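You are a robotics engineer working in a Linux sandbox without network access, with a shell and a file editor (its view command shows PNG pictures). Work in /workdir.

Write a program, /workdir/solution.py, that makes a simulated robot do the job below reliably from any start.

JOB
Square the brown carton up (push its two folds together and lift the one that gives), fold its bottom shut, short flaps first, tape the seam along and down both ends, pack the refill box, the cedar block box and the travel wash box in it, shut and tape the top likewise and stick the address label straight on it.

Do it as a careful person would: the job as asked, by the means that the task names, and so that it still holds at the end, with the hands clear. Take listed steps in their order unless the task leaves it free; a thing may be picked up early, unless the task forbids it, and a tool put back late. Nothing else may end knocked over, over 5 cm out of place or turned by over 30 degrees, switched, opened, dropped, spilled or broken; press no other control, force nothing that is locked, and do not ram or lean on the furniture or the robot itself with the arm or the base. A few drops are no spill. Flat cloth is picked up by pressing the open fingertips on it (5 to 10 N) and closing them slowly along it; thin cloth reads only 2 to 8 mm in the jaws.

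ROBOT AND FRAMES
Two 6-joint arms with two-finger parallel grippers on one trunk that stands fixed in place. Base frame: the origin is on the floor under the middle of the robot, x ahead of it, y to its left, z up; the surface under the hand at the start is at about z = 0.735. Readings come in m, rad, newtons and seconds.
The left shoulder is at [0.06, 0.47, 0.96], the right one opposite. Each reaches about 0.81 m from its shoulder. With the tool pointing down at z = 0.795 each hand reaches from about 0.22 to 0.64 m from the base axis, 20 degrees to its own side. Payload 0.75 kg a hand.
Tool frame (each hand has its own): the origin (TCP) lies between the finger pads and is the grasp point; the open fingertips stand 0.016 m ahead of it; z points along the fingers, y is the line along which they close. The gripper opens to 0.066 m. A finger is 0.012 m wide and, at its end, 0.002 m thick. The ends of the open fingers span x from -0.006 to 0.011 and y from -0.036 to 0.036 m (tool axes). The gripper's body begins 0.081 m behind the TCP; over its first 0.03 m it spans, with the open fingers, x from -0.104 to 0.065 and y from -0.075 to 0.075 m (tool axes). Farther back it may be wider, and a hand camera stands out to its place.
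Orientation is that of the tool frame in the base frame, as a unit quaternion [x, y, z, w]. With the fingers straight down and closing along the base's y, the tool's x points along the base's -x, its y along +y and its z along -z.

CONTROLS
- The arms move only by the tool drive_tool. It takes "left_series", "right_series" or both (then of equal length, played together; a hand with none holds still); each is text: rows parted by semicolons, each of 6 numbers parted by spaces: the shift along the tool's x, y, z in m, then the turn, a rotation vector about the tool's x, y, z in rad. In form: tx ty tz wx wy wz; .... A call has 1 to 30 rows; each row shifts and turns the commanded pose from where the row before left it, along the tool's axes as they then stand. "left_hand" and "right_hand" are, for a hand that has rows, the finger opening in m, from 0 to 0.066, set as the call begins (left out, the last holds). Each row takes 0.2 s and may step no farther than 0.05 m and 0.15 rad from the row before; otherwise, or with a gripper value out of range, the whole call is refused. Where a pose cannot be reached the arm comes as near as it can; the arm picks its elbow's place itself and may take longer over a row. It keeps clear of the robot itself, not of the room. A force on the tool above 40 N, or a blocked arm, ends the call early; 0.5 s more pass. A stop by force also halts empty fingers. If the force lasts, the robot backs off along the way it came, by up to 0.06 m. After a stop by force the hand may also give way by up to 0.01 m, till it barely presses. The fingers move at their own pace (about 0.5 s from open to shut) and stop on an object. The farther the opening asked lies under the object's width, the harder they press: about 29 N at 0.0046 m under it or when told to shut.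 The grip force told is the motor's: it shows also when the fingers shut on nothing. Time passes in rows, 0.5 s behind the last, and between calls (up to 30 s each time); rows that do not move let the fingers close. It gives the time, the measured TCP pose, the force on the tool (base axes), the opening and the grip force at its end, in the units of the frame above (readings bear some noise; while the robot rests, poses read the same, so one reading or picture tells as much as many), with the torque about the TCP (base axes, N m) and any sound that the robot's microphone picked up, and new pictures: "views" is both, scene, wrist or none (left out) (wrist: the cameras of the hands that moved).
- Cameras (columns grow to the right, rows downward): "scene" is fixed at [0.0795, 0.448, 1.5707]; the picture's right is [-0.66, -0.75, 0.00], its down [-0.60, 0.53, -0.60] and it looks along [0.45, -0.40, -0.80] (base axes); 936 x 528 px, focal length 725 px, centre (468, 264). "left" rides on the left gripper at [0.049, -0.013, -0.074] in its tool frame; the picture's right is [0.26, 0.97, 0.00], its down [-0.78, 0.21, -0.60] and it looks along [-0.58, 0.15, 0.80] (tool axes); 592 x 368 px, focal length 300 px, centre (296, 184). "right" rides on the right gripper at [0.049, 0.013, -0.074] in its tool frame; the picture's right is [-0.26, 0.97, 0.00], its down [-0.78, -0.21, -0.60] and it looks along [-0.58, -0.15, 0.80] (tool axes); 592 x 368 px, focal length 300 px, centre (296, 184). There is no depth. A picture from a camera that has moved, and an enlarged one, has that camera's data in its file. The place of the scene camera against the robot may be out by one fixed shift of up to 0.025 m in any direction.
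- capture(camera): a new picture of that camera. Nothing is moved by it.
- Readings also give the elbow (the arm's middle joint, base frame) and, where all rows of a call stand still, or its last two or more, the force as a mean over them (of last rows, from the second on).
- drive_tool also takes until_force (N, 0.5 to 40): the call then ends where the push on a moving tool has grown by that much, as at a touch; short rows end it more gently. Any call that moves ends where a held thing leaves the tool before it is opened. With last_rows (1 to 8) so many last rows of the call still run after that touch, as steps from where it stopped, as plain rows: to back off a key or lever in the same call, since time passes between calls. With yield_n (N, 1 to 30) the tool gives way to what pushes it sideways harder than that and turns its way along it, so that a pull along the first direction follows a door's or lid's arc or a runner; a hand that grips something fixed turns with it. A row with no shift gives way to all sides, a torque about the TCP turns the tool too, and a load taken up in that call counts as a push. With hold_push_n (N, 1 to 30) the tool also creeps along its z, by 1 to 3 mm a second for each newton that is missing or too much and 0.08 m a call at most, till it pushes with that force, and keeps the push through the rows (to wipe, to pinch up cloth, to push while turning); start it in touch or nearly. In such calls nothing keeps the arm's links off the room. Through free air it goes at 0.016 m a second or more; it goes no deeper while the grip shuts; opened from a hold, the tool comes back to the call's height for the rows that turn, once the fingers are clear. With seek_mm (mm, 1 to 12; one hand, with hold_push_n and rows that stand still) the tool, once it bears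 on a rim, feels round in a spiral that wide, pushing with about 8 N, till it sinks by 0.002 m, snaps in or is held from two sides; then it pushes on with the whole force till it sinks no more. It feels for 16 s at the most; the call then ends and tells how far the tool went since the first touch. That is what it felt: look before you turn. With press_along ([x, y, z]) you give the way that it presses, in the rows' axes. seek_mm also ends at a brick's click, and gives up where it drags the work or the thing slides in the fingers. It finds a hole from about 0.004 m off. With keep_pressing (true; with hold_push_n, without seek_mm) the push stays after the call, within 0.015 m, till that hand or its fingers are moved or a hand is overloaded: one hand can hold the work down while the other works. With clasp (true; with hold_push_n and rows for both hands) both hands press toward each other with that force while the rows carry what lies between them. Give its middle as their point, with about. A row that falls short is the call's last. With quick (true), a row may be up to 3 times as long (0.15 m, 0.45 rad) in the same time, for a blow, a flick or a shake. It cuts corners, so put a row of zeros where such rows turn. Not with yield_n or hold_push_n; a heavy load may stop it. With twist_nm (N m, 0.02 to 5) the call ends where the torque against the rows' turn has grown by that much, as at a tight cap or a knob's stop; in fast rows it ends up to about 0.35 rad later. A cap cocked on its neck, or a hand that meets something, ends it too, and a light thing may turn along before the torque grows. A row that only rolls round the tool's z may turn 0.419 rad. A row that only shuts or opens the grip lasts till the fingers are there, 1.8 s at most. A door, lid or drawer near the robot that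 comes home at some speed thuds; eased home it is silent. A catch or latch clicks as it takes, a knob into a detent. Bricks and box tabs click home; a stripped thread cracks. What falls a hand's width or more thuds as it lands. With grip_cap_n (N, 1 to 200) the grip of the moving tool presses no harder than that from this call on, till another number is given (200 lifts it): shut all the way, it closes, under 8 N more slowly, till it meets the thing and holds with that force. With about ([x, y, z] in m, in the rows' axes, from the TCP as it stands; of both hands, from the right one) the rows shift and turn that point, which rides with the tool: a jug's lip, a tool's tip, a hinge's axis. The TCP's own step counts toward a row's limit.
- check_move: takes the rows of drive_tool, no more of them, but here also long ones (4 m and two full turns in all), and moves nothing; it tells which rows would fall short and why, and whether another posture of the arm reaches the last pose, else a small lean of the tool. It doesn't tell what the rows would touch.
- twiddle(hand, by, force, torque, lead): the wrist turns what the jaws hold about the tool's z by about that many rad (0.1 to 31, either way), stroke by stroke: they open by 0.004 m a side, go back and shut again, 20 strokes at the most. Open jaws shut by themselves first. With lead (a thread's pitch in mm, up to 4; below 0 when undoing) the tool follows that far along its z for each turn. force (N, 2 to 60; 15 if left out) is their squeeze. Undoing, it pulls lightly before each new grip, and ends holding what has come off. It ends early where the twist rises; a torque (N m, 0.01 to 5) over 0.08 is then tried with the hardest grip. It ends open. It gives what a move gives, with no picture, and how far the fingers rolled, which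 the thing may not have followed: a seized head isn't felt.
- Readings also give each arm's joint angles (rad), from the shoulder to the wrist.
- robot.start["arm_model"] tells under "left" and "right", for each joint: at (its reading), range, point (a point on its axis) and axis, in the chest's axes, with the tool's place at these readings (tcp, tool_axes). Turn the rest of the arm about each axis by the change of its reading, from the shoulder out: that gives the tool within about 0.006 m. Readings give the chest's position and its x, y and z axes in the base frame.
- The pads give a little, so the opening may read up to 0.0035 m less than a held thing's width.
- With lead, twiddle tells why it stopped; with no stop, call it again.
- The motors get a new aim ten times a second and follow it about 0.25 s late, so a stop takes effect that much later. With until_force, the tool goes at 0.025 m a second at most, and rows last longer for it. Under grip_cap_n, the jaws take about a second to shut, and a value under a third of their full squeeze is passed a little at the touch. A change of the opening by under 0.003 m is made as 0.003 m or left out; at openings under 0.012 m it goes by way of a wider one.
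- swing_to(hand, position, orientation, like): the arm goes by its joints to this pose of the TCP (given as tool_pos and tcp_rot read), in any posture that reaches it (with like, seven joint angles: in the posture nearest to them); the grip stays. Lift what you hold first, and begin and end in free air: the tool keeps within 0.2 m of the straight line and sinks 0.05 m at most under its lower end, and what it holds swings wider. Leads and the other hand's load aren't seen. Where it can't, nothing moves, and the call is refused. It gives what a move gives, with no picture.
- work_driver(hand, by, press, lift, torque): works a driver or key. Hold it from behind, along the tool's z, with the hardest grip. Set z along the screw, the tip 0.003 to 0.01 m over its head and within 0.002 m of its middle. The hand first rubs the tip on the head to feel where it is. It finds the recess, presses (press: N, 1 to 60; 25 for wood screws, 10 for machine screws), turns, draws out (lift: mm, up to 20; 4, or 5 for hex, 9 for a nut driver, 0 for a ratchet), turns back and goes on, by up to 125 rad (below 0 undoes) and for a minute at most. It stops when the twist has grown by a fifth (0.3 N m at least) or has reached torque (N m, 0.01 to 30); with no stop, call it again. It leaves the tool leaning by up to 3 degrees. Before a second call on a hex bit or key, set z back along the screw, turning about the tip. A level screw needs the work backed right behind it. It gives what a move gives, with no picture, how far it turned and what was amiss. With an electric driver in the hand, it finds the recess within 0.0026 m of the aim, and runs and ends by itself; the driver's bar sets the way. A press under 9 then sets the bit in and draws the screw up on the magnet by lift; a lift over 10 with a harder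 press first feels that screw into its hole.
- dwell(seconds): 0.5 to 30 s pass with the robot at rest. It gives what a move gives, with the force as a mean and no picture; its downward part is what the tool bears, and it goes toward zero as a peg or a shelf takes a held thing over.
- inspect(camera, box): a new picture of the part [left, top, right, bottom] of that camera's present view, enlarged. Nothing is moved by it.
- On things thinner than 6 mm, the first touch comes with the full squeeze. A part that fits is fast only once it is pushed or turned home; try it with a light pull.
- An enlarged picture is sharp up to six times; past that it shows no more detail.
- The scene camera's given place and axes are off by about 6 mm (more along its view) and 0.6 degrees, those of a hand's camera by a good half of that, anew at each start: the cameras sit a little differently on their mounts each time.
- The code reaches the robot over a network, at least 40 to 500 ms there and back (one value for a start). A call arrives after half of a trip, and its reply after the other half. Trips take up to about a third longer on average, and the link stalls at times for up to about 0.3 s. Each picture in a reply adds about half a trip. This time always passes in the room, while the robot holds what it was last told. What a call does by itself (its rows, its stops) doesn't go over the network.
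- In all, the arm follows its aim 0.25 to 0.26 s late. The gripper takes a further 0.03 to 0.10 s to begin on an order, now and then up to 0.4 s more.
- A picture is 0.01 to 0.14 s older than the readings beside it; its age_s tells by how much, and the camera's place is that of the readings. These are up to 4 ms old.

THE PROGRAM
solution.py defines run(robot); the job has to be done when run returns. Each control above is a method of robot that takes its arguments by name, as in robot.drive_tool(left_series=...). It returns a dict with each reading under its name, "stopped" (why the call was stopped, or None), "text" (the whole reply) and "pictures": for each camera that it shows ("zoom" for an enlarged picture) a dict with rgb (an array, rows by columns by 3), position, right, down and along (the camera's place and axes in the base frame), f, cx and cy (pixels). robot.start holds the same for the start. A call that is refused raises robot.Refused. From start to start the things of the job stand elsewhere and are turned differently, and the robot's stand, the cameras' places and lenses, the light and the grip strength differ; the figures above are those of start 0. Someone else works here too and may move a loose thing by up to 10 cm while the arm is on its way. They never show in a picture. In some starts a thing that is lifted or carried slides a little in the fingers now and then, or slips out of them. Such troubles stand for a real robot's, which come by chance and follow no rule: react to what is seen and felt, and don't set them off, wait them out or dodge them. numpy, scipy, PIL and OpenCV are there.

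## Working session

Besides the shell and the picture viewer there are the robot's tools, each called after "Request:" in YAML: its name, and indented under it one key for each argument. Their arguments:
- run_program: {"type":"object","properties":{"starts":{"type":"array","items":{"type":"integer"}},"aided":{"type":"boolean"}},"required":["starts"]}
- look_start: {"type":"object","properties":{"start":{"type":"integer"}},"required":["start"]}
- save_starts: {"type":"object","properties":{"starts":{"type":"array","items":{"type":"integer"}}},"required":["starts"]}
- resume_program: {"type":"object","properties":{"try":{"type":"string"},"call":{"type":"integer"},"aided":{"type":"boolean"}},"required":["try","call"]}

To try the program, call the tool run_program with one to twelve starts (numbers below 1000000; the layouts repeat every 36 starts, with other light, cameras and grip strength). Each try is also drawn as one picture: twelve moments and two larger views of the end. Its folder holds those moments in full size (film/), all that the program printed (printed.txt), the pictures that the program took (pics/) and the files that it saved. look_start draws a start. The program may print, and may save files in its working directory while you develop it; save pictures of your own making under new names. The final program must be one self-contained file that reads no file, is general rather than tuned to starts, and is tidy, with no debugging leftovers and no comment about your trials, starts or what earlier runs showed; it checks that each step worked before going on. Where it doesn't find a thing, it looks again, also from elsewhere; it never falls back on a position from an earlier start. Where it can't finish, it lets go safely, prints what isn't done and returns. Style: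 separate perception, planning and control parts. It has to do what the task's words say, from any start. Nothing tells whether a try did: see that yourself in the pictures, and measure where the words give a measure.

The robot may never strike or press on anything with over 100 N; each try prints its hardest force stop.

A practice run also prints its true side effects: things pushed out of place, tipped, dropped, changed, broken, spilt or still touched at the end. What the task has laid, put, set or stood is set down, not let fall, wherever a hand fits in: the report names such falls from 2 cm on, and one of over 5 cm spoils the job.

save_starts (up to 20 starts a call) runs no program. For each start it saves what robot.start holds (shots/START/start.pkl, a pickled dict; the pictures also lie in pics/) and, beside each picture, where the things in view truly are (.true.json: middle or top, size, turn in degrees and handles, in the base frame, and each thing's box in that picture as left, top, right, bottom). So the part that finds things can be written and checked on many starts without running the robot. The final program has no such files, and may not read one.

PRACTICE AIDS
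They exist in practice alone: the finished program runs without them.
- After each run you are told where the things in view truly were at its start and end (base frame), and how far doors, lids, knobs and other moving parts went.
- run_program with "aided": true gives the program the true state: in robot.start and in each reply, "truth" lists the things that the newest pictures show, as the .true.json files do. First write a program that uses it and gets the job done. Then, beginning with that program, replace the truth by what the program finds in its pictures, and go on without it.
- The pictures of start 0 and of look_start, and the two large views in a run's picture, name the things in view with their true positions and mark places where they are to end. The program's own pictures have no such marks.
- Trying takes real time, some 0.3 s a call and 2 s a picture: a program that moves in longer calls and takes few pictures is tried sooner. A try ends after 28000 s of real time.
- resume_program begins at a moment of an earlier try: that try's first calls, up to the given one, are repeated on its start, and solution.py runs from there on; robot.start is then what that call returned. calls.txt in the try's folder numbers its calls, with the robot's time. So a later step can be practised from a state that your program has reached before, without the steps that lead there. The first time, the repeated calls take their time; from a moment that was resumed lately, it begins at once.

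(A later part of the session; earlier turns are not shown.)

```bash
cd /workdir && sed -n '/def tape_contrast/,/^    def [a-z_]*(/p' src/c_vision.py; grep -n -A4 "^TAPE_SPOTS\|^SEAM_SPOTS" src/*.py | cut -c1-170; grep -h " taped " runs/101_start*/log.txt runs/099_start*/log.txt | awk '{s=""; for(i=5;i<=15;i++) s=s" "($i==-9?".":$i); print s}' | head -40; ls runs/101_start408/fits | awk '$1>"0390" && $1<"0420"'
```

```text
    def tape_contrast(self, view):
        """For each tape spot that shows: how much redder it is than the card beside it."""
        def redness(centre, normal):
            colours = self.patch(view, centre, normal, vec(0.01, 0.02))
            return None if colours is None else np.median(colours[:, 0] / 2 - colours[:, 1])

        found = {}
        for spot, (centre, normal) in enumerate(TAPE_SPOTS):
            middle, *sides = (redness(centre + across * Y, normal) for across in (0, -0.05, 0.05))
            sides = [side for side in sides if side is not None]
            if middle is not None and sides:
                found[spot] = middle - np.mean(sides)
        return found

    def shown(self, view, thing, estimate):
src/b_shapes.py:18:SEAM_SPOTS = 11
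src/b_shapes.py:19:TAPE_SPOTS = ([(along * X, Z) for along in np.linspace(-0.095, 0.095, SEAM_SPOTS)]
src/b_shapes.py-20-              + [(vec(end * (HALF_LENGTH + CARD), 0, height), end * X)
src/b_shapes.py-21-                 for height in (-0.013, -0.031, -0.05) for end in (-1, 1)])
src/b_shapes.py-22-
src/b_shapes.py-23-# Balls (x, y, z, radius) in the tool frame that cover the gripper's body and its cameras.
 . . . . . . -44 -7 56 100 141
 189 196 201 205 203 201 199 . . . .
 . . . . . . -100 -17 51 88 141
 195 200 201 204 204 208 205 200 203 194 199
 . . . . -231 -98 -23 37 86 134 163
 192 199 202 205 207 208 205 206 202 197 210
 . . . . . . -14 54 109 140 169
 201 204 205 203 203 204 204 201 199 198 208
 . . . . . 85 122 148 174 189 193
 199 199 205 205 204 201 201 198 196 200 206
 . . . . . 102 135 160 188 203 211
 201 202 212 207 210 211 215 209 213 206 214
 . . . . . . 96 133 162 189 207
 190 206 210 213 217 211 217 216 215 215 218
 . . . . . . 94 130 159 187 208
 188 203 209 207 212 213 207 213 210 211 217
 . . -35 . 66 110 145 180 200 212 216
 195 194 205 204 208 211 . . . . .
 . . . . 110 134 157 174 187 199 204
 198 210 209 210 207 201 . . . . .
 . . . . -99 -39 10 58 99 134 164
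 200 204 208 206 211 206 213 206 207 207 213
 . . . . . . 97 135 163 183 198
 192 205 209 211 211 212 . . . . .
 . . . . . . 117 141 165 187 201
 202 208 211 214 213 215 214 213 211 212 214
 . . . . . . 54 107 143 168 189
 172 184 187 190 191 191 194 197 195 . .
 . . . . . 21 83 122 147 171 188
 185 193 195 195 196 196 196 196 193 195 206
 . . . . . . 68 103 137 166 193
 207 214 215 215 214 214 215 214 213 212 210
 . . . . -92 -36 19 69 110 154 191
 204 206 210 212 213 209 212 209 207 210 208
 . . . . . 75 117 145 168 186 197
 184 189 193 192 193 194 193 195 194 195 195
 . . -126 -59 13 72 119 150 173 189 195
 182 189 193 193 195 195 195 195 194 193 194
 . . . . . . 109 147 166 186 195
 183 191 194 196 192 194 194 198 200 199 203
0391_right.jpg
0395_right.jpg
0399_left.jpg
0402_left.jpg
0406_right.jpg
0409_right.jpg
0413_left.jpg
0416_left.jpg
0419_left.jpg
```

```bash
cd /workdir && sed -n '/^class Rigid/,/^class Label\|^class HeldGun/p' src/b_shapes.py; sed -n '/    def accept/,/^    def [a-z_]*(/p;/    def lose/,/^    def [a-z_]*(/p;/    def place/,/^    def [a-z_]*(/p' src/c_vision.py; grep -n "^GUN_" src/b_shapes.py; sed -n 39,46p src/e_poses.py
```

```text
class Rigid(Thing):
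    """A thing that can fall, given about its middle. It lies in one of its `rests`, or tilted and raised from it."""

    def __init__(self, name, colour, body, rests, rest=0, tilt=ZERO, rise=0.0):
        self.body, self.rests, self.rest, self.rise = body, rests, rest, rise
        self.level = not (rise or tilt.any())
        self.attitude = turn(tilt) @ rests[rest]
        self.height = rise - min((part @ rests[rest][2]).min() for group in body for part in group)
        groups = [[part @ self.attitude.T + self.height * Z for part in group] for group in body]
        super().__init__(name, colour, *groups)

    def resting(self, *how):
        return Rigid(self.name, self.colour, self.body, self.rests, *how)

    def own_axes(self, state):
        p, rotation = self.pose(state)
        return Pose(p + self.height * Z, rotation @ self.attitude)

    def after_fall(self, state):
        """The shapes that it may then have, each with a first guess of its state and the spread of that."""
        return [(Tumbled(self, rest), vec(0, 0, yaw, 0, 0, 0), vec(0, 0, 0.5, 0.2, 0.2, 0.012))
                for rest in range(len(self.rests)) for yaw in state[2] + np.arange(4) * np.pi / 2]


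class Tumbled(Thing):
    """A rigid thing that may lean or lie on something. State: x, y, yaw, two tilts and a rise."""

    def __init__(self, rigid, rest):
        super().__init__(rigid.name, rigid.colour, ())
        self.rigid, self.rest = rigid, rest

    def shape(self, state):
        return self.rigid.resting(self.rest, vec(*state[3:5], 0), state[5]).local

    def sunk(self, state):
        return max(-state[5], 0)

    def at_rest(self, state):
        if np.hypot(*state[3:5]) < 0.15 and state[5] < 0.006:
            return self.rigid.resting(self.rest)
        return self.rigid.resting(self.rest, vec(*state[3:5], 0), max(state[5], 0))


class Carton(Thing):
    """State: x, y, yaw, shear, and how far the four upper flaps are folded in."""

    def __init__(self, stance="lying"):
        super().__init__("carton", "card", ())
        self.stance = stance

    def after_fall(self, state):
        yaws = (state[2], (state[2] + np.radians(-35)) / 2, np.radians(-35))
        return [(Carton(stance), np.r_[0, 0, yaw, state[3:]], vec(0, 0, 0.3, 0.15, 0.02, 0.02, 0.02, 0.02))
                for stance in ("lying", "bottom up") for yaw in yaws]

    def sunk(self, state):
        return 0

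    def at_rest(self, state):
        return self

    def shape(self, state):
        shear = state[3]
        parts = tube(shear, state[4:], np.full(4, np.pi / 2 if self.stance == "upright" else 0))
        if self.stance == "lying":
            return (parts + HALF_WIDTH * heading(shear) + CARD * Y) @ np.array([X, Z, -Y])
        return parts + carton_middle(self.stance) * Z


class Fingers(Thing):
    """The open fingers in the tool frame. State: the opening."""

    def __init__(self):
        super().__init__("fingers", "dark", ())

    def parts(self, state):
        return finger_wedges(state[0])


def flat_carton():
    """The faces that show from above, with x toward the right fold, about the lower long wall."""
    faces = ((0.0625, (-0.1107, 0.005), (0.04, 0.011)), (0.138, (-0.107, 0.005), (0.04, 0.011)),
             (0.0655, (0.04, 0.011), (0.261, 0.011)), (0.1413, (0.04, 0.011), (0.258, 0.011)),
             (0.1406, (-0.107, 0.003), (0.04, 0.003)))
    return Thing("flat carton", "card", [np.array([[x, y, z] for x, z in ends for y in (-half, half)])
                                         for half, *ends in faces])


def tape_gun():
    """Roll, handle, strip of tape and side plate, with x toward the roller. It rests on a side or on an edge."""
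    size, centre = vec(0.13, 0.021, 0.0327), vec(-0.0875, -0.0166, 0)
    handle = [block(size - 0.007 * (1 - axis), centre) for axis in (X, Y, Z)]
    strip = [[x, y, z] for x, y in ((0.085, 0.031), (0.128, -0.055)) for z in (-0.024, 0.024)]
    plate = [[x, y, -0.028]
             for x, y in ((-0.038, 0.022), (0.07, 0.021), (0.15, -0.05), (0.143, -0.06), (-0.038, -0.032))]
    parts = [drum(GUN_ROLL, 0.0532, 0.049), np.vstack(handle), np.array(strip), np.array(plate)]
    bulk = [block(vec(0.024, 0.024, 0.058), GUN_ROLLER), block(vec(0.13, 0.05, 0.058), vec(0.06, -0.02, 0))]
    on_edge = [spin(0, -np.pi / 2) @ spin(2, np.radians(-20.8)), spin(0, np.pi / 2) @ spin(2, np.radians(6.7))]
    return Rigid("gun", "gun", (parts, bulk), [np.eye(3), spin(0, np.pi), *on_edge])


class HeldGun(Thing):
    def lose(self, name, point):
        """Takes up that a thing has fallen from about this point."""
        self.known.discard(name)
        self.fallen[name] = flat(point) + TABLE * Z
        self.sought[name] = Region(point[0] + vec(-0.3, 0.3), point[1] + vec(-0.3, 0.3), 0, 0)

    def stop_seeking(self, name):
    def place(self, name):
        return self.things[name].pose(self.estimate[name])

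    def parts(self, name):
    def accept(self, guess):
        """Takes up how a fallen thing lies, and nothing else that the guess would teach."""
        name = guess.thing.name
        size = len(self.estimate[name])
        self.things[name] = guess.thing.at_rest(guess.estimate[name])
        self.estimate.set(name, guess.estimate[name][:size], guess.estimate.spread(name)[:size] + 0.003)
        self.known.add(name)
        self.stop_seeking(name)


11:GUN_HEIGHT, ROLLER_RADIUS, LABEL_HEIGHT = 0.029, 0.012, 0.075
13:GUN_ROLL, GUN_ROLLER = vec(0.0368, 0.0099, 0), vec(0.1415, -0.051, 0)
15:GUN_IN_HAND = Pose(vec(0.045, -0.017, 0.036), frame(swing(-Z, X, 49.5), swing(X, Z, 49.5)))
def slanted(forward, lean):
    """Points down and by `lean` along `forward`, and closes across that plane."""
    return frame(swing(-Z, forward, lean), -forward)


def backed_off(pose, distance):
    return shifted(pose, -distance * pose.R[:, 2])
```

```bash
cd /workdir && grep -A1 "TROUBLE.*slipped" runs/{090,092,099,101}_start*/log.txt | grep -v "^--" | sed 's/runs\///; s/\/log.txt//' | cut -c1-200
```

```text
090_start13:TROUBLE 356 step 6 the gun slipped out of the hand ['tape', 'run_tape', 'put_gun_back', 'lay_gun', 'move']
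090_start13-361   after  [('red tape gun', [0.316, -0.387, 0.764], -84.0, 0)]
090_start25:TROUBLE 50 step 1 the cedar block box slipped out of the hand ['make_room', 'move_box', 'set_down', 'move', 'move_both']
090_start25-56   after C[0.404, 0.052, 0.737] y-79 t0 [('cedar block box', [0.618, 0.169, 0.75], -179.0, 0)]
090_start8:TROUBLE 645 step 11 the gun slipped out of the hand ['tape', 'fetch_gun', 'shift', 'move', 'move_both']
090_start8-652   after C[0.312, -0.067, 0.802] y146 t90 [('red tape gun', [0.325, -0.352, 0.764], -72.0, 0)]
092_start216:TROUBLE 693 step 11 the gun slipped out of the hand ['tape', 'fetch_gun', 'shift', 'move', 'move_both']
092_start216-699   after C[0.318, -0.069, 0.802] y147 t90 [('red tape gun', [0.364, -0.315, 0.764], -64.0, 0)]
092_start227:TROUBLE 410 step 6 the gun slipped out of the hand ['tape', 'run_tape', 'put_gun_back', 'lay_gun', 'move']
092_start227-415   after C[0.294, -0.092, 0.876] y-32 t90 [('red tape gun', [0.398, -0.415, 0.764], -75.0, 0)]
099_start281:TROUBLE 495 step 8 the cedar block box slipped out of the hand ['pack', 'take_box', 'move', 'move_both', 'play']
099_start281-501   after C[0.308, -0.065, 0.802] y146 t90 [('cedar block box', [0.36, 0.225, 0.75], 99.0, 0)]
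101_start367:TROUBLE 612 step 8 the travel wash box slipped out of the hand ['pack', 'take_box', 'move', 'move_both', 'play']
101_start367-619   after C[0.316, -0.065, 0.802] y145 t90 [('travel wash box', [0.457, 0.346, 0.752], -42.0, 0)]
101_start367:TROUBLE 668 step 8 the travel wash box slipped out of the hand ['pack', 'move_box', 'set_down', 'move', 'move_both']
101_start367-675   after C[0.316, -0.065, 0.802] y145 t90 [('travel wash box', [0.476, 0.345, 0.752], -45.0, 0)]
101_start378:TROUBLE 754 step 11 the gun slipped out of the hand ['tape', 'run_tape', 'put_gun_back', 'travel', 'play']
101_start378-759   after  [('red tape gun', [0.368, -0.419, 0.764], -68.0, 0)]
101_start408:TROUBLE 516 step 6 the gun slipped out of the hand ['tape', 'run_tape', 'put_gun_back', 'lay_gun', 'move']
101_start408-521   after C[0.301, -0.105, 0.876] y-35 t90 [('red tape gun', [0.28, -0.388, 0.764], -64.0, 0)]
101_start410:TROUBLE 300 step 6 the gun slipped out of the hand ['tape', 'fetch_gun', 'take_gun', 'move', 'move_both']
101_start410-307   after C[0.294, -0.103, 0.876] y-37 t90 []
```

```bash
cd /workdir && ls && wc -l src/* && cat tmp/ed.py && ls bak | tail -20
```

```text
bak
build.py
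dev
last.sh
pics
runs
shots
solution.py
src
start0
tmp
   172 src/a_base.py
   247 src/b_shapes.py
   545 src/c_vision.py
   152 src/d_plan.py
   347 src/e_poses.py
   391 src/f_control.py
   965 src/g_steps.py
   172 src/z_job.py
  2991 total

def sub(f,a,b,n=1):
    p='/workdir/src/'+f; s=open(p).read(); assert s.count(a)>=1,(f,a)
    if n==1: assert s.count(a)==1,(f,a,s.count(a))
    open(p,'w').write(s.replace(a,b))
def swap(f,start,end,new):
    """replaces from the text `start` up to (not including) the text `end`"""
    p='/workdir/src/'+f; s=open(p).read(); assert s.count(start)==1,(f,start,s.count(start)); i=s.index(start)
    j=len(s) if end is None else s.index(end,i+len(start))
    open(p,'w').write(s[:i]+new+s[j:])
final_100.py
src_a
src_b
src_c
src_d
src_e
src_f
src_g
src_h
src_i
```

```bash
cd /workdir && cat src/g_steps.py | sed -n 1,420p
```

```text
# ----------------------------------------------------------------------------
# The job
# ----------------------------------------------------------------------------
SURVEY_SPOTS = {"right": [(0.42, -0.4), (0.56, -0.3), (0.42, -0.08), (0.5, -0.25), (0.55, -0.05)],
                "left": [(0.42, 0.3), (0.55, 0.15), (0.4, 0.05), (0.55, 0.33), (0.55, 0.0)]}
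# Heights over the table at which the left and the right fingertip are tried on the folds.
FOLD_HEIGHTS = [(0.0022, 0.0087), (0.0022, 0.0072), (0.0037, 0.0087), (0.0022, 0.0102), (0.001, 0.0072),
                (0.0037, 0.0072), (0.001, 0.0087), (0.0037, 0.0102)]
GENTLE_GRIP = 14
# How strokes with the gun are tried: how far behind the seam the roller is aimed, as the pressed gun gives toward the
# front, and the push on a wall that will do once the tape runs.
Stroke = namedtuple("Stroke", "across push")
STROKES = (Stroke(0.006, 3.4), Stroke(0.012, 4.2), Stroke(0.001, 4.2))


class Workbench:
    """What all steps share: the robot, the estimate of the things, and the plainest moves."""

    def __init__(self, robot):
        self.world = World()
        self.estimate = self.world.estimate
        self.control = Control(robot, self.world)
        self.arms, self.planner = self.control.arms, self.control.planner
        self.eyes = Eyes(self.control)
        self.layout = Layout(self.world, self.planner)
        self.gun_home, self.gun_hung_from = None, None
        self.gun_in_hand, self.gun_grip = GUN_IN_HAND, 0.0
        self.packed, self.packed_anyhow = set(), False
        self.label_hold, self.label_laid = None, False
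        self.strokes, self.joined, self.stroke = Counter(), set(), STROKES[0]

    def site(self, name="carton"):
        return Site(self.estimate[name], self.world.carton.stance)

    def park(self, hand):
        self.control.travel(hand, PARKED[hand])

    def approach(self, hand, name, pose_for, **options):
        """Brings a hand to a pose that goes by a thing, and looks from there whether the thing is still in place."""
        doubted = False
        for _ in range(5):
            wanted = pose_for()
            self.control.travel(hand, wanted, **options)
            self.control.stay([hand], 1)
            if not (self.eyes.glance(hand, name) or doubted):
                self.eyes.locate(name, hand)
                doubted = np.linalg.norm(pose_for().p - wanted.p) < 0.015
            elif step_count(wanted, pose_for(), 0.02, 0.15) == 1:
                self.control.move(hand, pose_for())
                self.control.settle(hand)
                return
        raise Failed(f"the {name} does not stay in one place")

    def flap_angle(self, side):
        """How far the front (-1) or the back (1) long flap is folded in."""
        return max(np.degrees(self.estimate["carton"][5 + side]), 0)

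    def expect_flaps(self, long, short, spread=0.08):
        """Takes up how the upper flaps now stand, and that the work may have nudged the carton."""
        flaps = np.radians([long[0], short, long[1], short])
        shear_spread = max(self.estimate.spread("carton")[3], 0.04)
        self.estimate.set("carton", np.r_[self.estimate["carton"][:4], flaps],
                          np.r_[0.006, 0.006, 0.03, shear_spread, np.where(flaps > 0.1, spread, 0.02)])

    def expect_carton(self, stance, place, shear, flaps, spread):
        self.world.carton.stance = stance
        self.estimate.set("carton", np.r_[place, np.radians(np.r_[shear, flaps])],
                          np.r_[spread, spread, 5 * spread, 0.07, np.full(4, 0.01)])
        self.world.known.add("carton")


class Survey(Workbench):
    def survey_views(self, distance):
        self.park("left")
        for hand, spots in SURVEY_SPOTS.items():
            for spot in spots:
                yield self.eyes.look(hand, TABLE_PATCH + vec(*spot, TABLE), 1, distance)
            self.park(hand)
        yield self.control.capture("scene")

    def survey(self):
        """Finds all things, and learns the errors of the arms and the cameras from the clearest sightings first."""
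        pictures = self.control.robot.start["pictures"]
        if not self.world.known:
            for hand in HANDS:
                self.world.find_fingers(self.control.view(pictures[hand], hand), self.arms[hand].opening)
            self.eyes.examine(self.control.view(pictures["scene"], "scene"), REGIONS, least=GOOD)
        for distance in (0.33, 0.37, 0.41):
            sightings = [(view, self.eyes.examine(view, REGIONS, least=GOOD, may_have_moved=view.camera in HANDS))
                         for view in self.survey_views(distance)]
            for view, found in sightings:
                found |= self.world.known & {"leaflet"}
                self.world.forget_play(view)
                self.eyes.examine(view, [name for name in REGIONS if name not in found],
                                  may_have_moved=view.camera in HANDS)
            if set(self.world.sought) <= {"leaflet"}:
                self.gun_home = self.estimate["gun"]
                return
        raise Failed("not found: " + ", ".join(sorted(self.world.sought)))


class Handling(Workbench):
    """Taking up and setting down the boxes and the gun."""

    def holds(self, hand, width):
        return abs(self.arms[hand].opening - width + 0.001) < 0.005

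    def take_box(self, name, hand, end, grasp):
        """Takes a box and lifts it a little; tells whether it is in the hand."""
        arm, control, size = self.arms[hand], self.control, BOX_SIZES[name]

        def state():
            return np.r_[self.estimate[name][:2], end[2] + wrap(self.estimate[name][2] - end[2], np.pi)]

        control.travel(hand, shifted(box_pose(end, grasp), 0.06 * Z), grip=WIDE_OPEN)
        control.stay([hand], 1)
        if not self.eyes.glance(hand, name):
            self.eyes.locate(name, hand)
            control.travel(hand, shifted(box_pose(end, grasp), 0.06 * Z))
        if np.linalg.norm(vec(1, 1, 0.1) * (state() - end)) > 0.015:
            return False
        pose = box_pose(state(), grasp)
        control.move(hand, shifted(pose, 0.04 * Z))
        control.settle(hand)
        if control.move(hand, pose, speed=0.015):
            control.settle(hand)
            control.grip(hand, 0, 8, GENTLE_GRIP)
        dev("box", name, grasp, arm.opening, arm.squeeze, arm.pose.p - pose.p)
        if not any(self.holds(hand, width) for width in size[1:]):
            control.grip(hand, WIDE_OPEN)
            control.move(hand, shifted(pose, 0.07 * Z))
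            self.estimate.loosen(name, [0.015, 0.015, 0.3])
            self.eyes.locate(name, hand)
            return False
        box = self.world.things[name]
        middle, forward = vec(*state()[:2], TABLE + box.height), heading(state()[2])
        self.world.things[name] = box.resting(int(np.argmin(np.abs(size[1:] - 0.001 - arm.opening))))
        arm.carry(name, [np.r_[(middle + side * (size[0] / 2 - 0.025) * forward - pose.p) @ pose.R, 0.033]
                         for side in (-1, 0, 1)])
        control.move(hand, shifted(pose, 0.06 * Z), speed=0.015)
        return True

    def move_box(self, name):
        """Carries a box to a free place; it may also find it elsewhere than it was thought to be."""
        hand, end, grasp, place = self.layout.box_move(name)
        if not self.take_box(name, hand, end, grasp):
            return
        self.estimate.set(name, place, [0.005, 0.005, 0.06])
        self.set_down(hand, box_pose(place, grasp._replace(rise=0)))
        if hand == "right":
            self.park(hand)

    def set_down(self, hand, pose):
        """Lets go of what the hand holds at a pose, and looks where it then lies."""
        control, name = self.control, self.arms[hand].cargo
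        control.travel(hand, shifted(pose, 0.06 * Z))
        control.settle(hand)
        control.move(hand, shifted(pose, -0.001 * Z), speed=0.012)
        self.arms[hand].carry(None)
        self.world.known.add(name)
        control.grip(hand, WIDE_OPEN, 3)
        control.move(hand, shifted(backed_off(pose, 0.05), 0.01 * Z), hold=1)
        if not self.eyes.glance(hand, name):
            self.eyes.locate(name, hand)

    def gun_is_at(self, state, tolerance):
        error = self.estimate["gun"] - state
        return np.hypot(np.hypot(*error[:2]), 0.1 * wrap(error[2])) < tolerance

    def take_gun(self):
        """Takes the gun by its handle and lifts it a little. Where someone has moved it to is its new home."""
        arm, control = self.arms["right"], self.control
        for attempt in range(4):
            expected = self.estimate["gun"]
            self.approach("right", "gun", lambda: shifted(gun_grasp(self.world.place("gun")), 0.06 * Z), grip=0.055)
            if not attempt and not self.gun_is_at(expected, 0.03):
                self.gun_home = self.estimate["gun"]
            pose = gun_grasp(self.world.place("gun"))
            if control.move("right", pose, speed=0.02):
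                control.settle("right")
                control.grip("right", 0, 5)
            dev("gun", arm.opening, arm.pose.p - pose.p)
            if self.holds("right", GUN_HANDLE):
                arm.carry("gun", GUN_BALLS, GUN_PAYLOAD)
                self.gun_hung_from = None
                control.move("right", shifted(pose, 0.05 * Z), speed=0.02)
                return
            control.grip("right", 0.055)
            control.move("right", shifted(pose, 0.06 * Z))
            self.estimate.loosen("gun", [0.01, 0.01, 0.1])
        raise Failed("the tape gun could not be taken")

    def lay_gun(self, state):
        """Lowers the gun from over its place and lets go of it."""
        arm, control = self.arms["right"], self.control
        pose = gun_grasp(self.world.things["gun"].pose(state))
        control.move("right", shifted(pose, 0.05 * Z), speed=0.02)
        control.settle("right")
        arm.payload = GUN_PAYLOAD._replace(weight=2)
        control.move("right", pose, speed=0.008)
        arm.carry(None)
        control.grip("right", 0.055)
        self.estimate.set("gun", state, [0.008, 0.008, 0.06])
        self.world.known.add("gun")
        control.move("right", shifted(pose, 0.06 * Z), hold=1)
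        self.eyes.locate("gun", "right")

    def put_gun_back(self):
        place = self.layout.gun_place(self.gun_home)
        self.control.travel("right", shifted(gun_grasp(self.world.things["gun"].pose(place)), 0.22 * Z - 0.03 * Y))
        self.lay_gun(place)

    def make_room(self):
        """Clears the places where the carton is going to be worked on."""
        place = self.layout.gun_place(self.gun_home)
        if np.linalg.norm(place - self.gun_home) > 1e-3 and not self.gun_is_at(place, 0.008):
            self.take_gun()
            self.lay_gun(self.layout.gun_place(self.gun_home))
            self.park("right")
        for _ in range(10):
            names = [name for name in BOX_SIZES if self.layout.in_the_way(name) or not self.layout.packing_hold(name)]
            if not names:
                return
            self.move_box(min(names, key=lambda name: np.linalg.norm(self.world.place(name).p - SHOULDER["left"])))
        raise Failed("the boxes could not be moved out of the way")


class Erecting(Workbench):
    """From the flat carton to one that stands bottom up."""

    def draw_carton_near(self):
        """Slides the flat carton under two fingertips to where both hands can work on its folds."""
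        control = self.control
        for _ in range(4):
            if np.linalg.norm(vec(1, 1, 0.2) * (self.layout.flat_place() - self.estimate["flat carton"])) < 0.016:
                return
            for hand in HANDS:
                self.approach(hand, "flat carton", lambda: self.site("flat carton").drag_finger(hand, 0.07), grip=0)
            here, there = self.site("flat carton"), Site(self.layout.flat_place())
            control.move_both({hand: here.drag_finger(hand, 0.018) for hand in HANDS}, speed=0.02)
            control.touch_down(HANDS)
            height = {hand: self.arms[hand].tips[2] - TABLE for hand in HANDS}
            control.stay(HANDS, 2, force={hand: -6 * Z for hand in HANDS})
            control.move_both({hand: [here.toward(there, share).drag_finger(hand, height[hand])
                                      for share in (0.25, 0.5, 0.75, 1, 1.1)] for hand in HANDS}, speed=0.01)
            dev("drag", there.state - here.state, height, [arm.pose.p - arm.aim.p for arm in self.arms.values()])
            control.stay(HANDS, 1, force={hand: NO_FORCE for hand in HANDS})
            control.move_both({hand: there.drag_finger(hand, 0.09) for hand in HANDS}, hold=1)
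            self.estimate.set("flat carton", there.state, [0.02, 0.02, 0.1])
            if not all([self.eyes.glance(hand, "flat carton") for hand in HANDS]):
                self.eyes.locate("flat carton", "left")
        raise Failed("the flat carton could not be drawn within reach")

    def square_up(self):
        control, outside = self.control, {"left": LEFT_FOLD - 0.018, "right": RIGHT_FOLD + 0.016}
        for heights in FOLD_HEIGHTS:
            self.draw_carton_near()
            for hand, opening in (("left", 0), ("right", WIDE_OPEN)):
                self.approach(hand, "flat carton", grip=opening,
                              pose_for=lambda: self.site("flat carton").fold_finger(hand, outside[hand], 0.06))
            site = self.site("flat carton")
            control.move_both({hand: site.fold_finger(hand, outside[hand], 0.009) for hand in HANDS}, speed=0.02)
            control.touch_down(HANDS)
            table = {hand: self.on_fold(site, hand)[2] for hand in HANDS}
            dev("table", table)
            if (self.open_folds(site, {hand: table[hand] + height for hand, height in zip(HANDS, heights)})
                    and self.work_folds(site, table)):
                break
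            control.stay(HANDS, 3, force={hand: NO_FORCE for hand in HANDS})
            control.move_both({hand: [site.fold_finger(hand, outside[hand] + 0.01 * MIRROR[hand], height)
                                      for height in (self.on_fold(site, hand)[2], 0.1)] for hand in HANDS}, speed=0.01)
            self.estimate.loosen("flat carton", [0.02, 0.02, 0.08])
        else:
            raise Failed("the carton's folds did not give")
        self.world.known.discard("flat carton")
        self.expect_carton("lying", np.r_[site.at(0.145, 0, 0)[:2], site.state[2]], 85, [0] * 4, 0.015)
        self.park("right")
        self.eyes.locate("carton", "left")
        if abs(np.degrees(self.estimate["carton"][3]) - 87) > 14:
            raise Failed("the carton did not stay square")

    def on_fold(self, site, hand):
        """Where the fingertip that works on a fold is, in the carton's axes."""
        arm = self.arms[hand]
        outer = arm.pose.R[:, 1] * np.sign(arm.pose.R[:, 1] @ site.along)
        return site.local(arm.tips + WIDE_OPEN / 2 * outer * (hand == "right"))

    def open_folds(self, site, height):
        """Pushes the folds together and lifts the right one; tells whether it gave."""
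        control = self.control

        def push(force, way):
            return {"left": force * unit(way), "right": -force * unit(way)}

        def gap():
            return np.linalg.norm(self.on_fold(site, "right") - self.on_fold(site, "left"))

        control.move_both({"left": site.fold_finger("left", LEFT_FOLD - 0.014, height["left"]),
                           "right": site.fold_finger("right", RIGHT_FOLD + 0.012, height["right"])}, speed=0.005)
        control.settle(*HANDS, tolerance=0.0007)
        control.move_both({"left": site.fold_finger("left", LEFT_FOLD - 0.002, height["left"]),
                           "right": site.fold_finger("right", RIGHT_FOLD, height["right"])}, speed=0.005)
        control.stay(HANDS, 4, force=push(10, site.along))
        shut = gap()
        dev("pressed", shut, [self.on_fold(site, hand) - height[hand] * Z for hand in HANDS])
        if shut < RIGHT_FOLD - LEFT_FOLD - 0.015:
            return False
        control.move("right", site.fold_finger("right", RIGHT_FOLD - 0.003, height["right"] + 0.04), speed=0.005)
        for force in (14, 18, 22, 25):
            control.stay(HANDS, 7, force=push(force, site.along + 0.11 * Z))
            dev("push", force, shut - gap(), [self.on_fold(site, hand) - height[hand] * Z for hand in HANDS])
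            if shut - gap() > 0.0022:
                return shut - gap() < 0.04
        return False

    def work_folds(self, site, table):
        """Opens the tube and folds it well past square, so that it springs back to square; tells whether it did."""
        control, left, side = self.control, self.arms["left"], 2 * HALF_WIDTH

        def right(angle, corner=RIGHT_FOLD, above=0.003):
            edge = side * swing(X, Z, angle)
            return site.fold_finger("right", corner + edge[0], table["right"] + above + edge[2])

        for angles, force, down in (((20, 25, 30), 11, 0), (range(35, 61, 5), 9, 0), (range(65, 86, 5), 6, 0),
                                    ((90, 96), 5, 7)):
            corners = [RIGHT_FOLD - side * max(np.cos(np.radians(angle)), 0) for angle in angles]
            way = unit(2 * HALF_LENGTH * site.along + side * swing(site.along, Z, angles[-1]))
            paths = {"left": [site.fold_finger("left", corner - 0.222, table["left"] + 0.0025, max(25, angle - 48))
                              for angle, corner in zip(angles, corners)],
                     "right": [right(angle, corner) for angle, corner in zip(angles, corners)]}
            control.move_both(paths, speed=0.012, force={"left": force * way, "right": -force * way - down * Z})
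            dev("open", angles[-1], [arm.pose.p - arm.aim.p for arm in self.arms.values()], truth=True)
            if (left.pose.p - left.aim.p) @ site.along > 0.011:
                return False
        way_out = (-0.01, 0.02, 48), (-0.09, 0.1, 40), (-0.14, 0.2, 25)
        control.move("left", [site.fold_finger("left", *stop) for stop in way_out], force=NO_FORCE)
        for angles, back, down in ((range(100, 121, 5), 3, 8), ((125, 130, 135, 140, 142), 1, 5)):
            control.move("right", [right(angle) for angle in angles], speed=0.01, force=-back * site.along - down * Z)
        dev("over", self.arms["right"].pose.p - self.arms["right"].aim.p, truth=True)
        control.move("right", [right(angle, above=0.008) for angle in range(142, 84, -5)], speed=0.01, force=NO_FORCE)
        control.shift("right", 0.08 * Z + 0.04 * site.along)
        return True

    def flap_hinge(self):
        """The middle of the hinge of the upper long bottom flap of the lying carton."""
        corner = 2 * HALF_WIDTH * swing(X, Z, np.degrees(self.estimate["carton"][3]))
        return self.site().at(corner[0], -LONG_HINGE, corner[2] + 1.5 * CARD)

    def stand_up(self):
        """Takes the lying carton by a bottom flap and stands it bottom up on the work spot."""
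        control, arm = self.control, self.arms["left"]
        if self.world.carton.stance != "lying":
            self.eyes.locate("carton", "left")
            return
        for _ in range(4):
            self.approach("left", "carton", grip=WIDE_OPEN,
                          pose_for=lambda: backed_off(self.site().flap_pinch(self.flap_hinge() + 0.04 * Z, 15), 0.07))
            here, hinge = self.site(), self.flap_hinge()
            around_flap = here.flap_pinch(hinge - 0.01 * Z, 15)
            control.move("left", [backed_off(around_flap, 0.055), around_flap], speed=0.02)
            control.move("left", here.flap_pinch(hinge, 15), grip=0, hold=5)
            dev("pinch", arm.opening, arm.squeeze, truth=True)
            if 0.001 < arm.opening < 0.007:
                break
            control.grip("left", WIDE_OPEN)
            control.move("left", backed_off(arm.aim, 0.06))
            self.estimate.loosen("carton", [0.01, 0.01, 0.05, 0.05, 0, 0, 0, 0])
        else:
            raise Failed("the carton's flap could not be taken")
        there, shear = Site(WORK_SPOT["bottom up"], "bottom up"), np.degrees(self.estimate["carton"][3])
        standing = there.at(HALF_WIDTH * np.cos(np.radians(shear)), HALF_WIDTH + CARD / 2, there.long_hinge)
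        stops = (0, 0.265, 42), (0.5, 0.28, 60), (1, 0.28, 80), (1, 0.27, 97), (1, 0.226, 97)
        path = [here.toward(there, share).flap_pinch(vec(*(hinge + share * (standing - hinge))[:2], TABLE + up), pitch)
                for share, up, pitch in stops]
        arm.carry("carton", [np.r_[(here.at(along, across, HALF_WIDTH) - arm.pose.p) @ arm.pose.R, 0.11]
                             for along in (-0.04, 0.04) for across in (-0.05, 0.06)])
        control.move("left", path, speed=0.015, turning=0.08)
        control.move("left", there.flap_pinch(standing, 90), speed=0.005)
        dev("stood", arm.opening, arm.pose.p - arm.aim.p)
        arm.carry(None)
        self.expect_carton("bottom up", there.state, shear, [0] * 4, 0.012)
        control.grip("left", 0.04)
        control.move("left", backed_off(arm.aim, 0.08))
        self.eyes.locate("carton", "left")


class Turning(Workbench):
    """Moving the standing carton between the shut fingers of both hands."""

    def move_clasp(self, here, there, stops, force, **options):
        """Each stop is the share of the way from here to there, the height, the turn and the fingers' gap."""
        paths = {hand: [here.toward(there, share).clasp(hand, *stop) for share, *stop in stops] for hand in HANDS}
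        inward = here.toward(there, stops[-1][0]).across
        self.control.move_both(paths, force={hand: force * MIRROR[hand] * inward for hand in HANDS}, **options)

    def clasp_carton(self, height):
        self.approach("left", "carton", lambda: self.site().clasp("left", self.site().top + 0.06, 0, 0.05), grip=0)
        self.approach("right", "carton", lambda: self.site().clasp("right", self.site().top + 0.11, 0, 0.03), grip=0,
                      flipped=True)
        here = self.site()
        self.move_clasp(here, here, [(0, height, 0, 0.018)], 0)
        self.control.settle(*HANDS)
        self.move_clasp(here, here, [(0, height, 0, 0)], 0, speed=0.008)
        self.move_clasp(here, here, [(0, height, 0, 0)], 12, hold=4)
        dev("clasp", [here.local(arm.tips) for arm in self.arms.values()], truth=True)
        return here

    def release_clasp(self, here, there, height, turned):
        self.move_clasp(here, there, [(1, height + 0.002, turned, 0.005)], 0, hold=2)
        self.move_clasp(here, there, [(1, height + 0.044, turned, 0.018), (1, 0.3, turned, 0.03)], 0)
        self.estimate.set("carton", np.r_[there.state, self.estimate["carton"][3:]],
                          np.r_[0.012, 0.012, 0.07, self.estimate.spread("carton")[3:]])
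        self.park("right")

    def turn_over(self):
        """Clasps the carton between the hands and rolls it upright."""
        if self.world.carton.stance == "upright":
            self.eyes.locate("carton", "left")
            return
        self.centre_carton()
```

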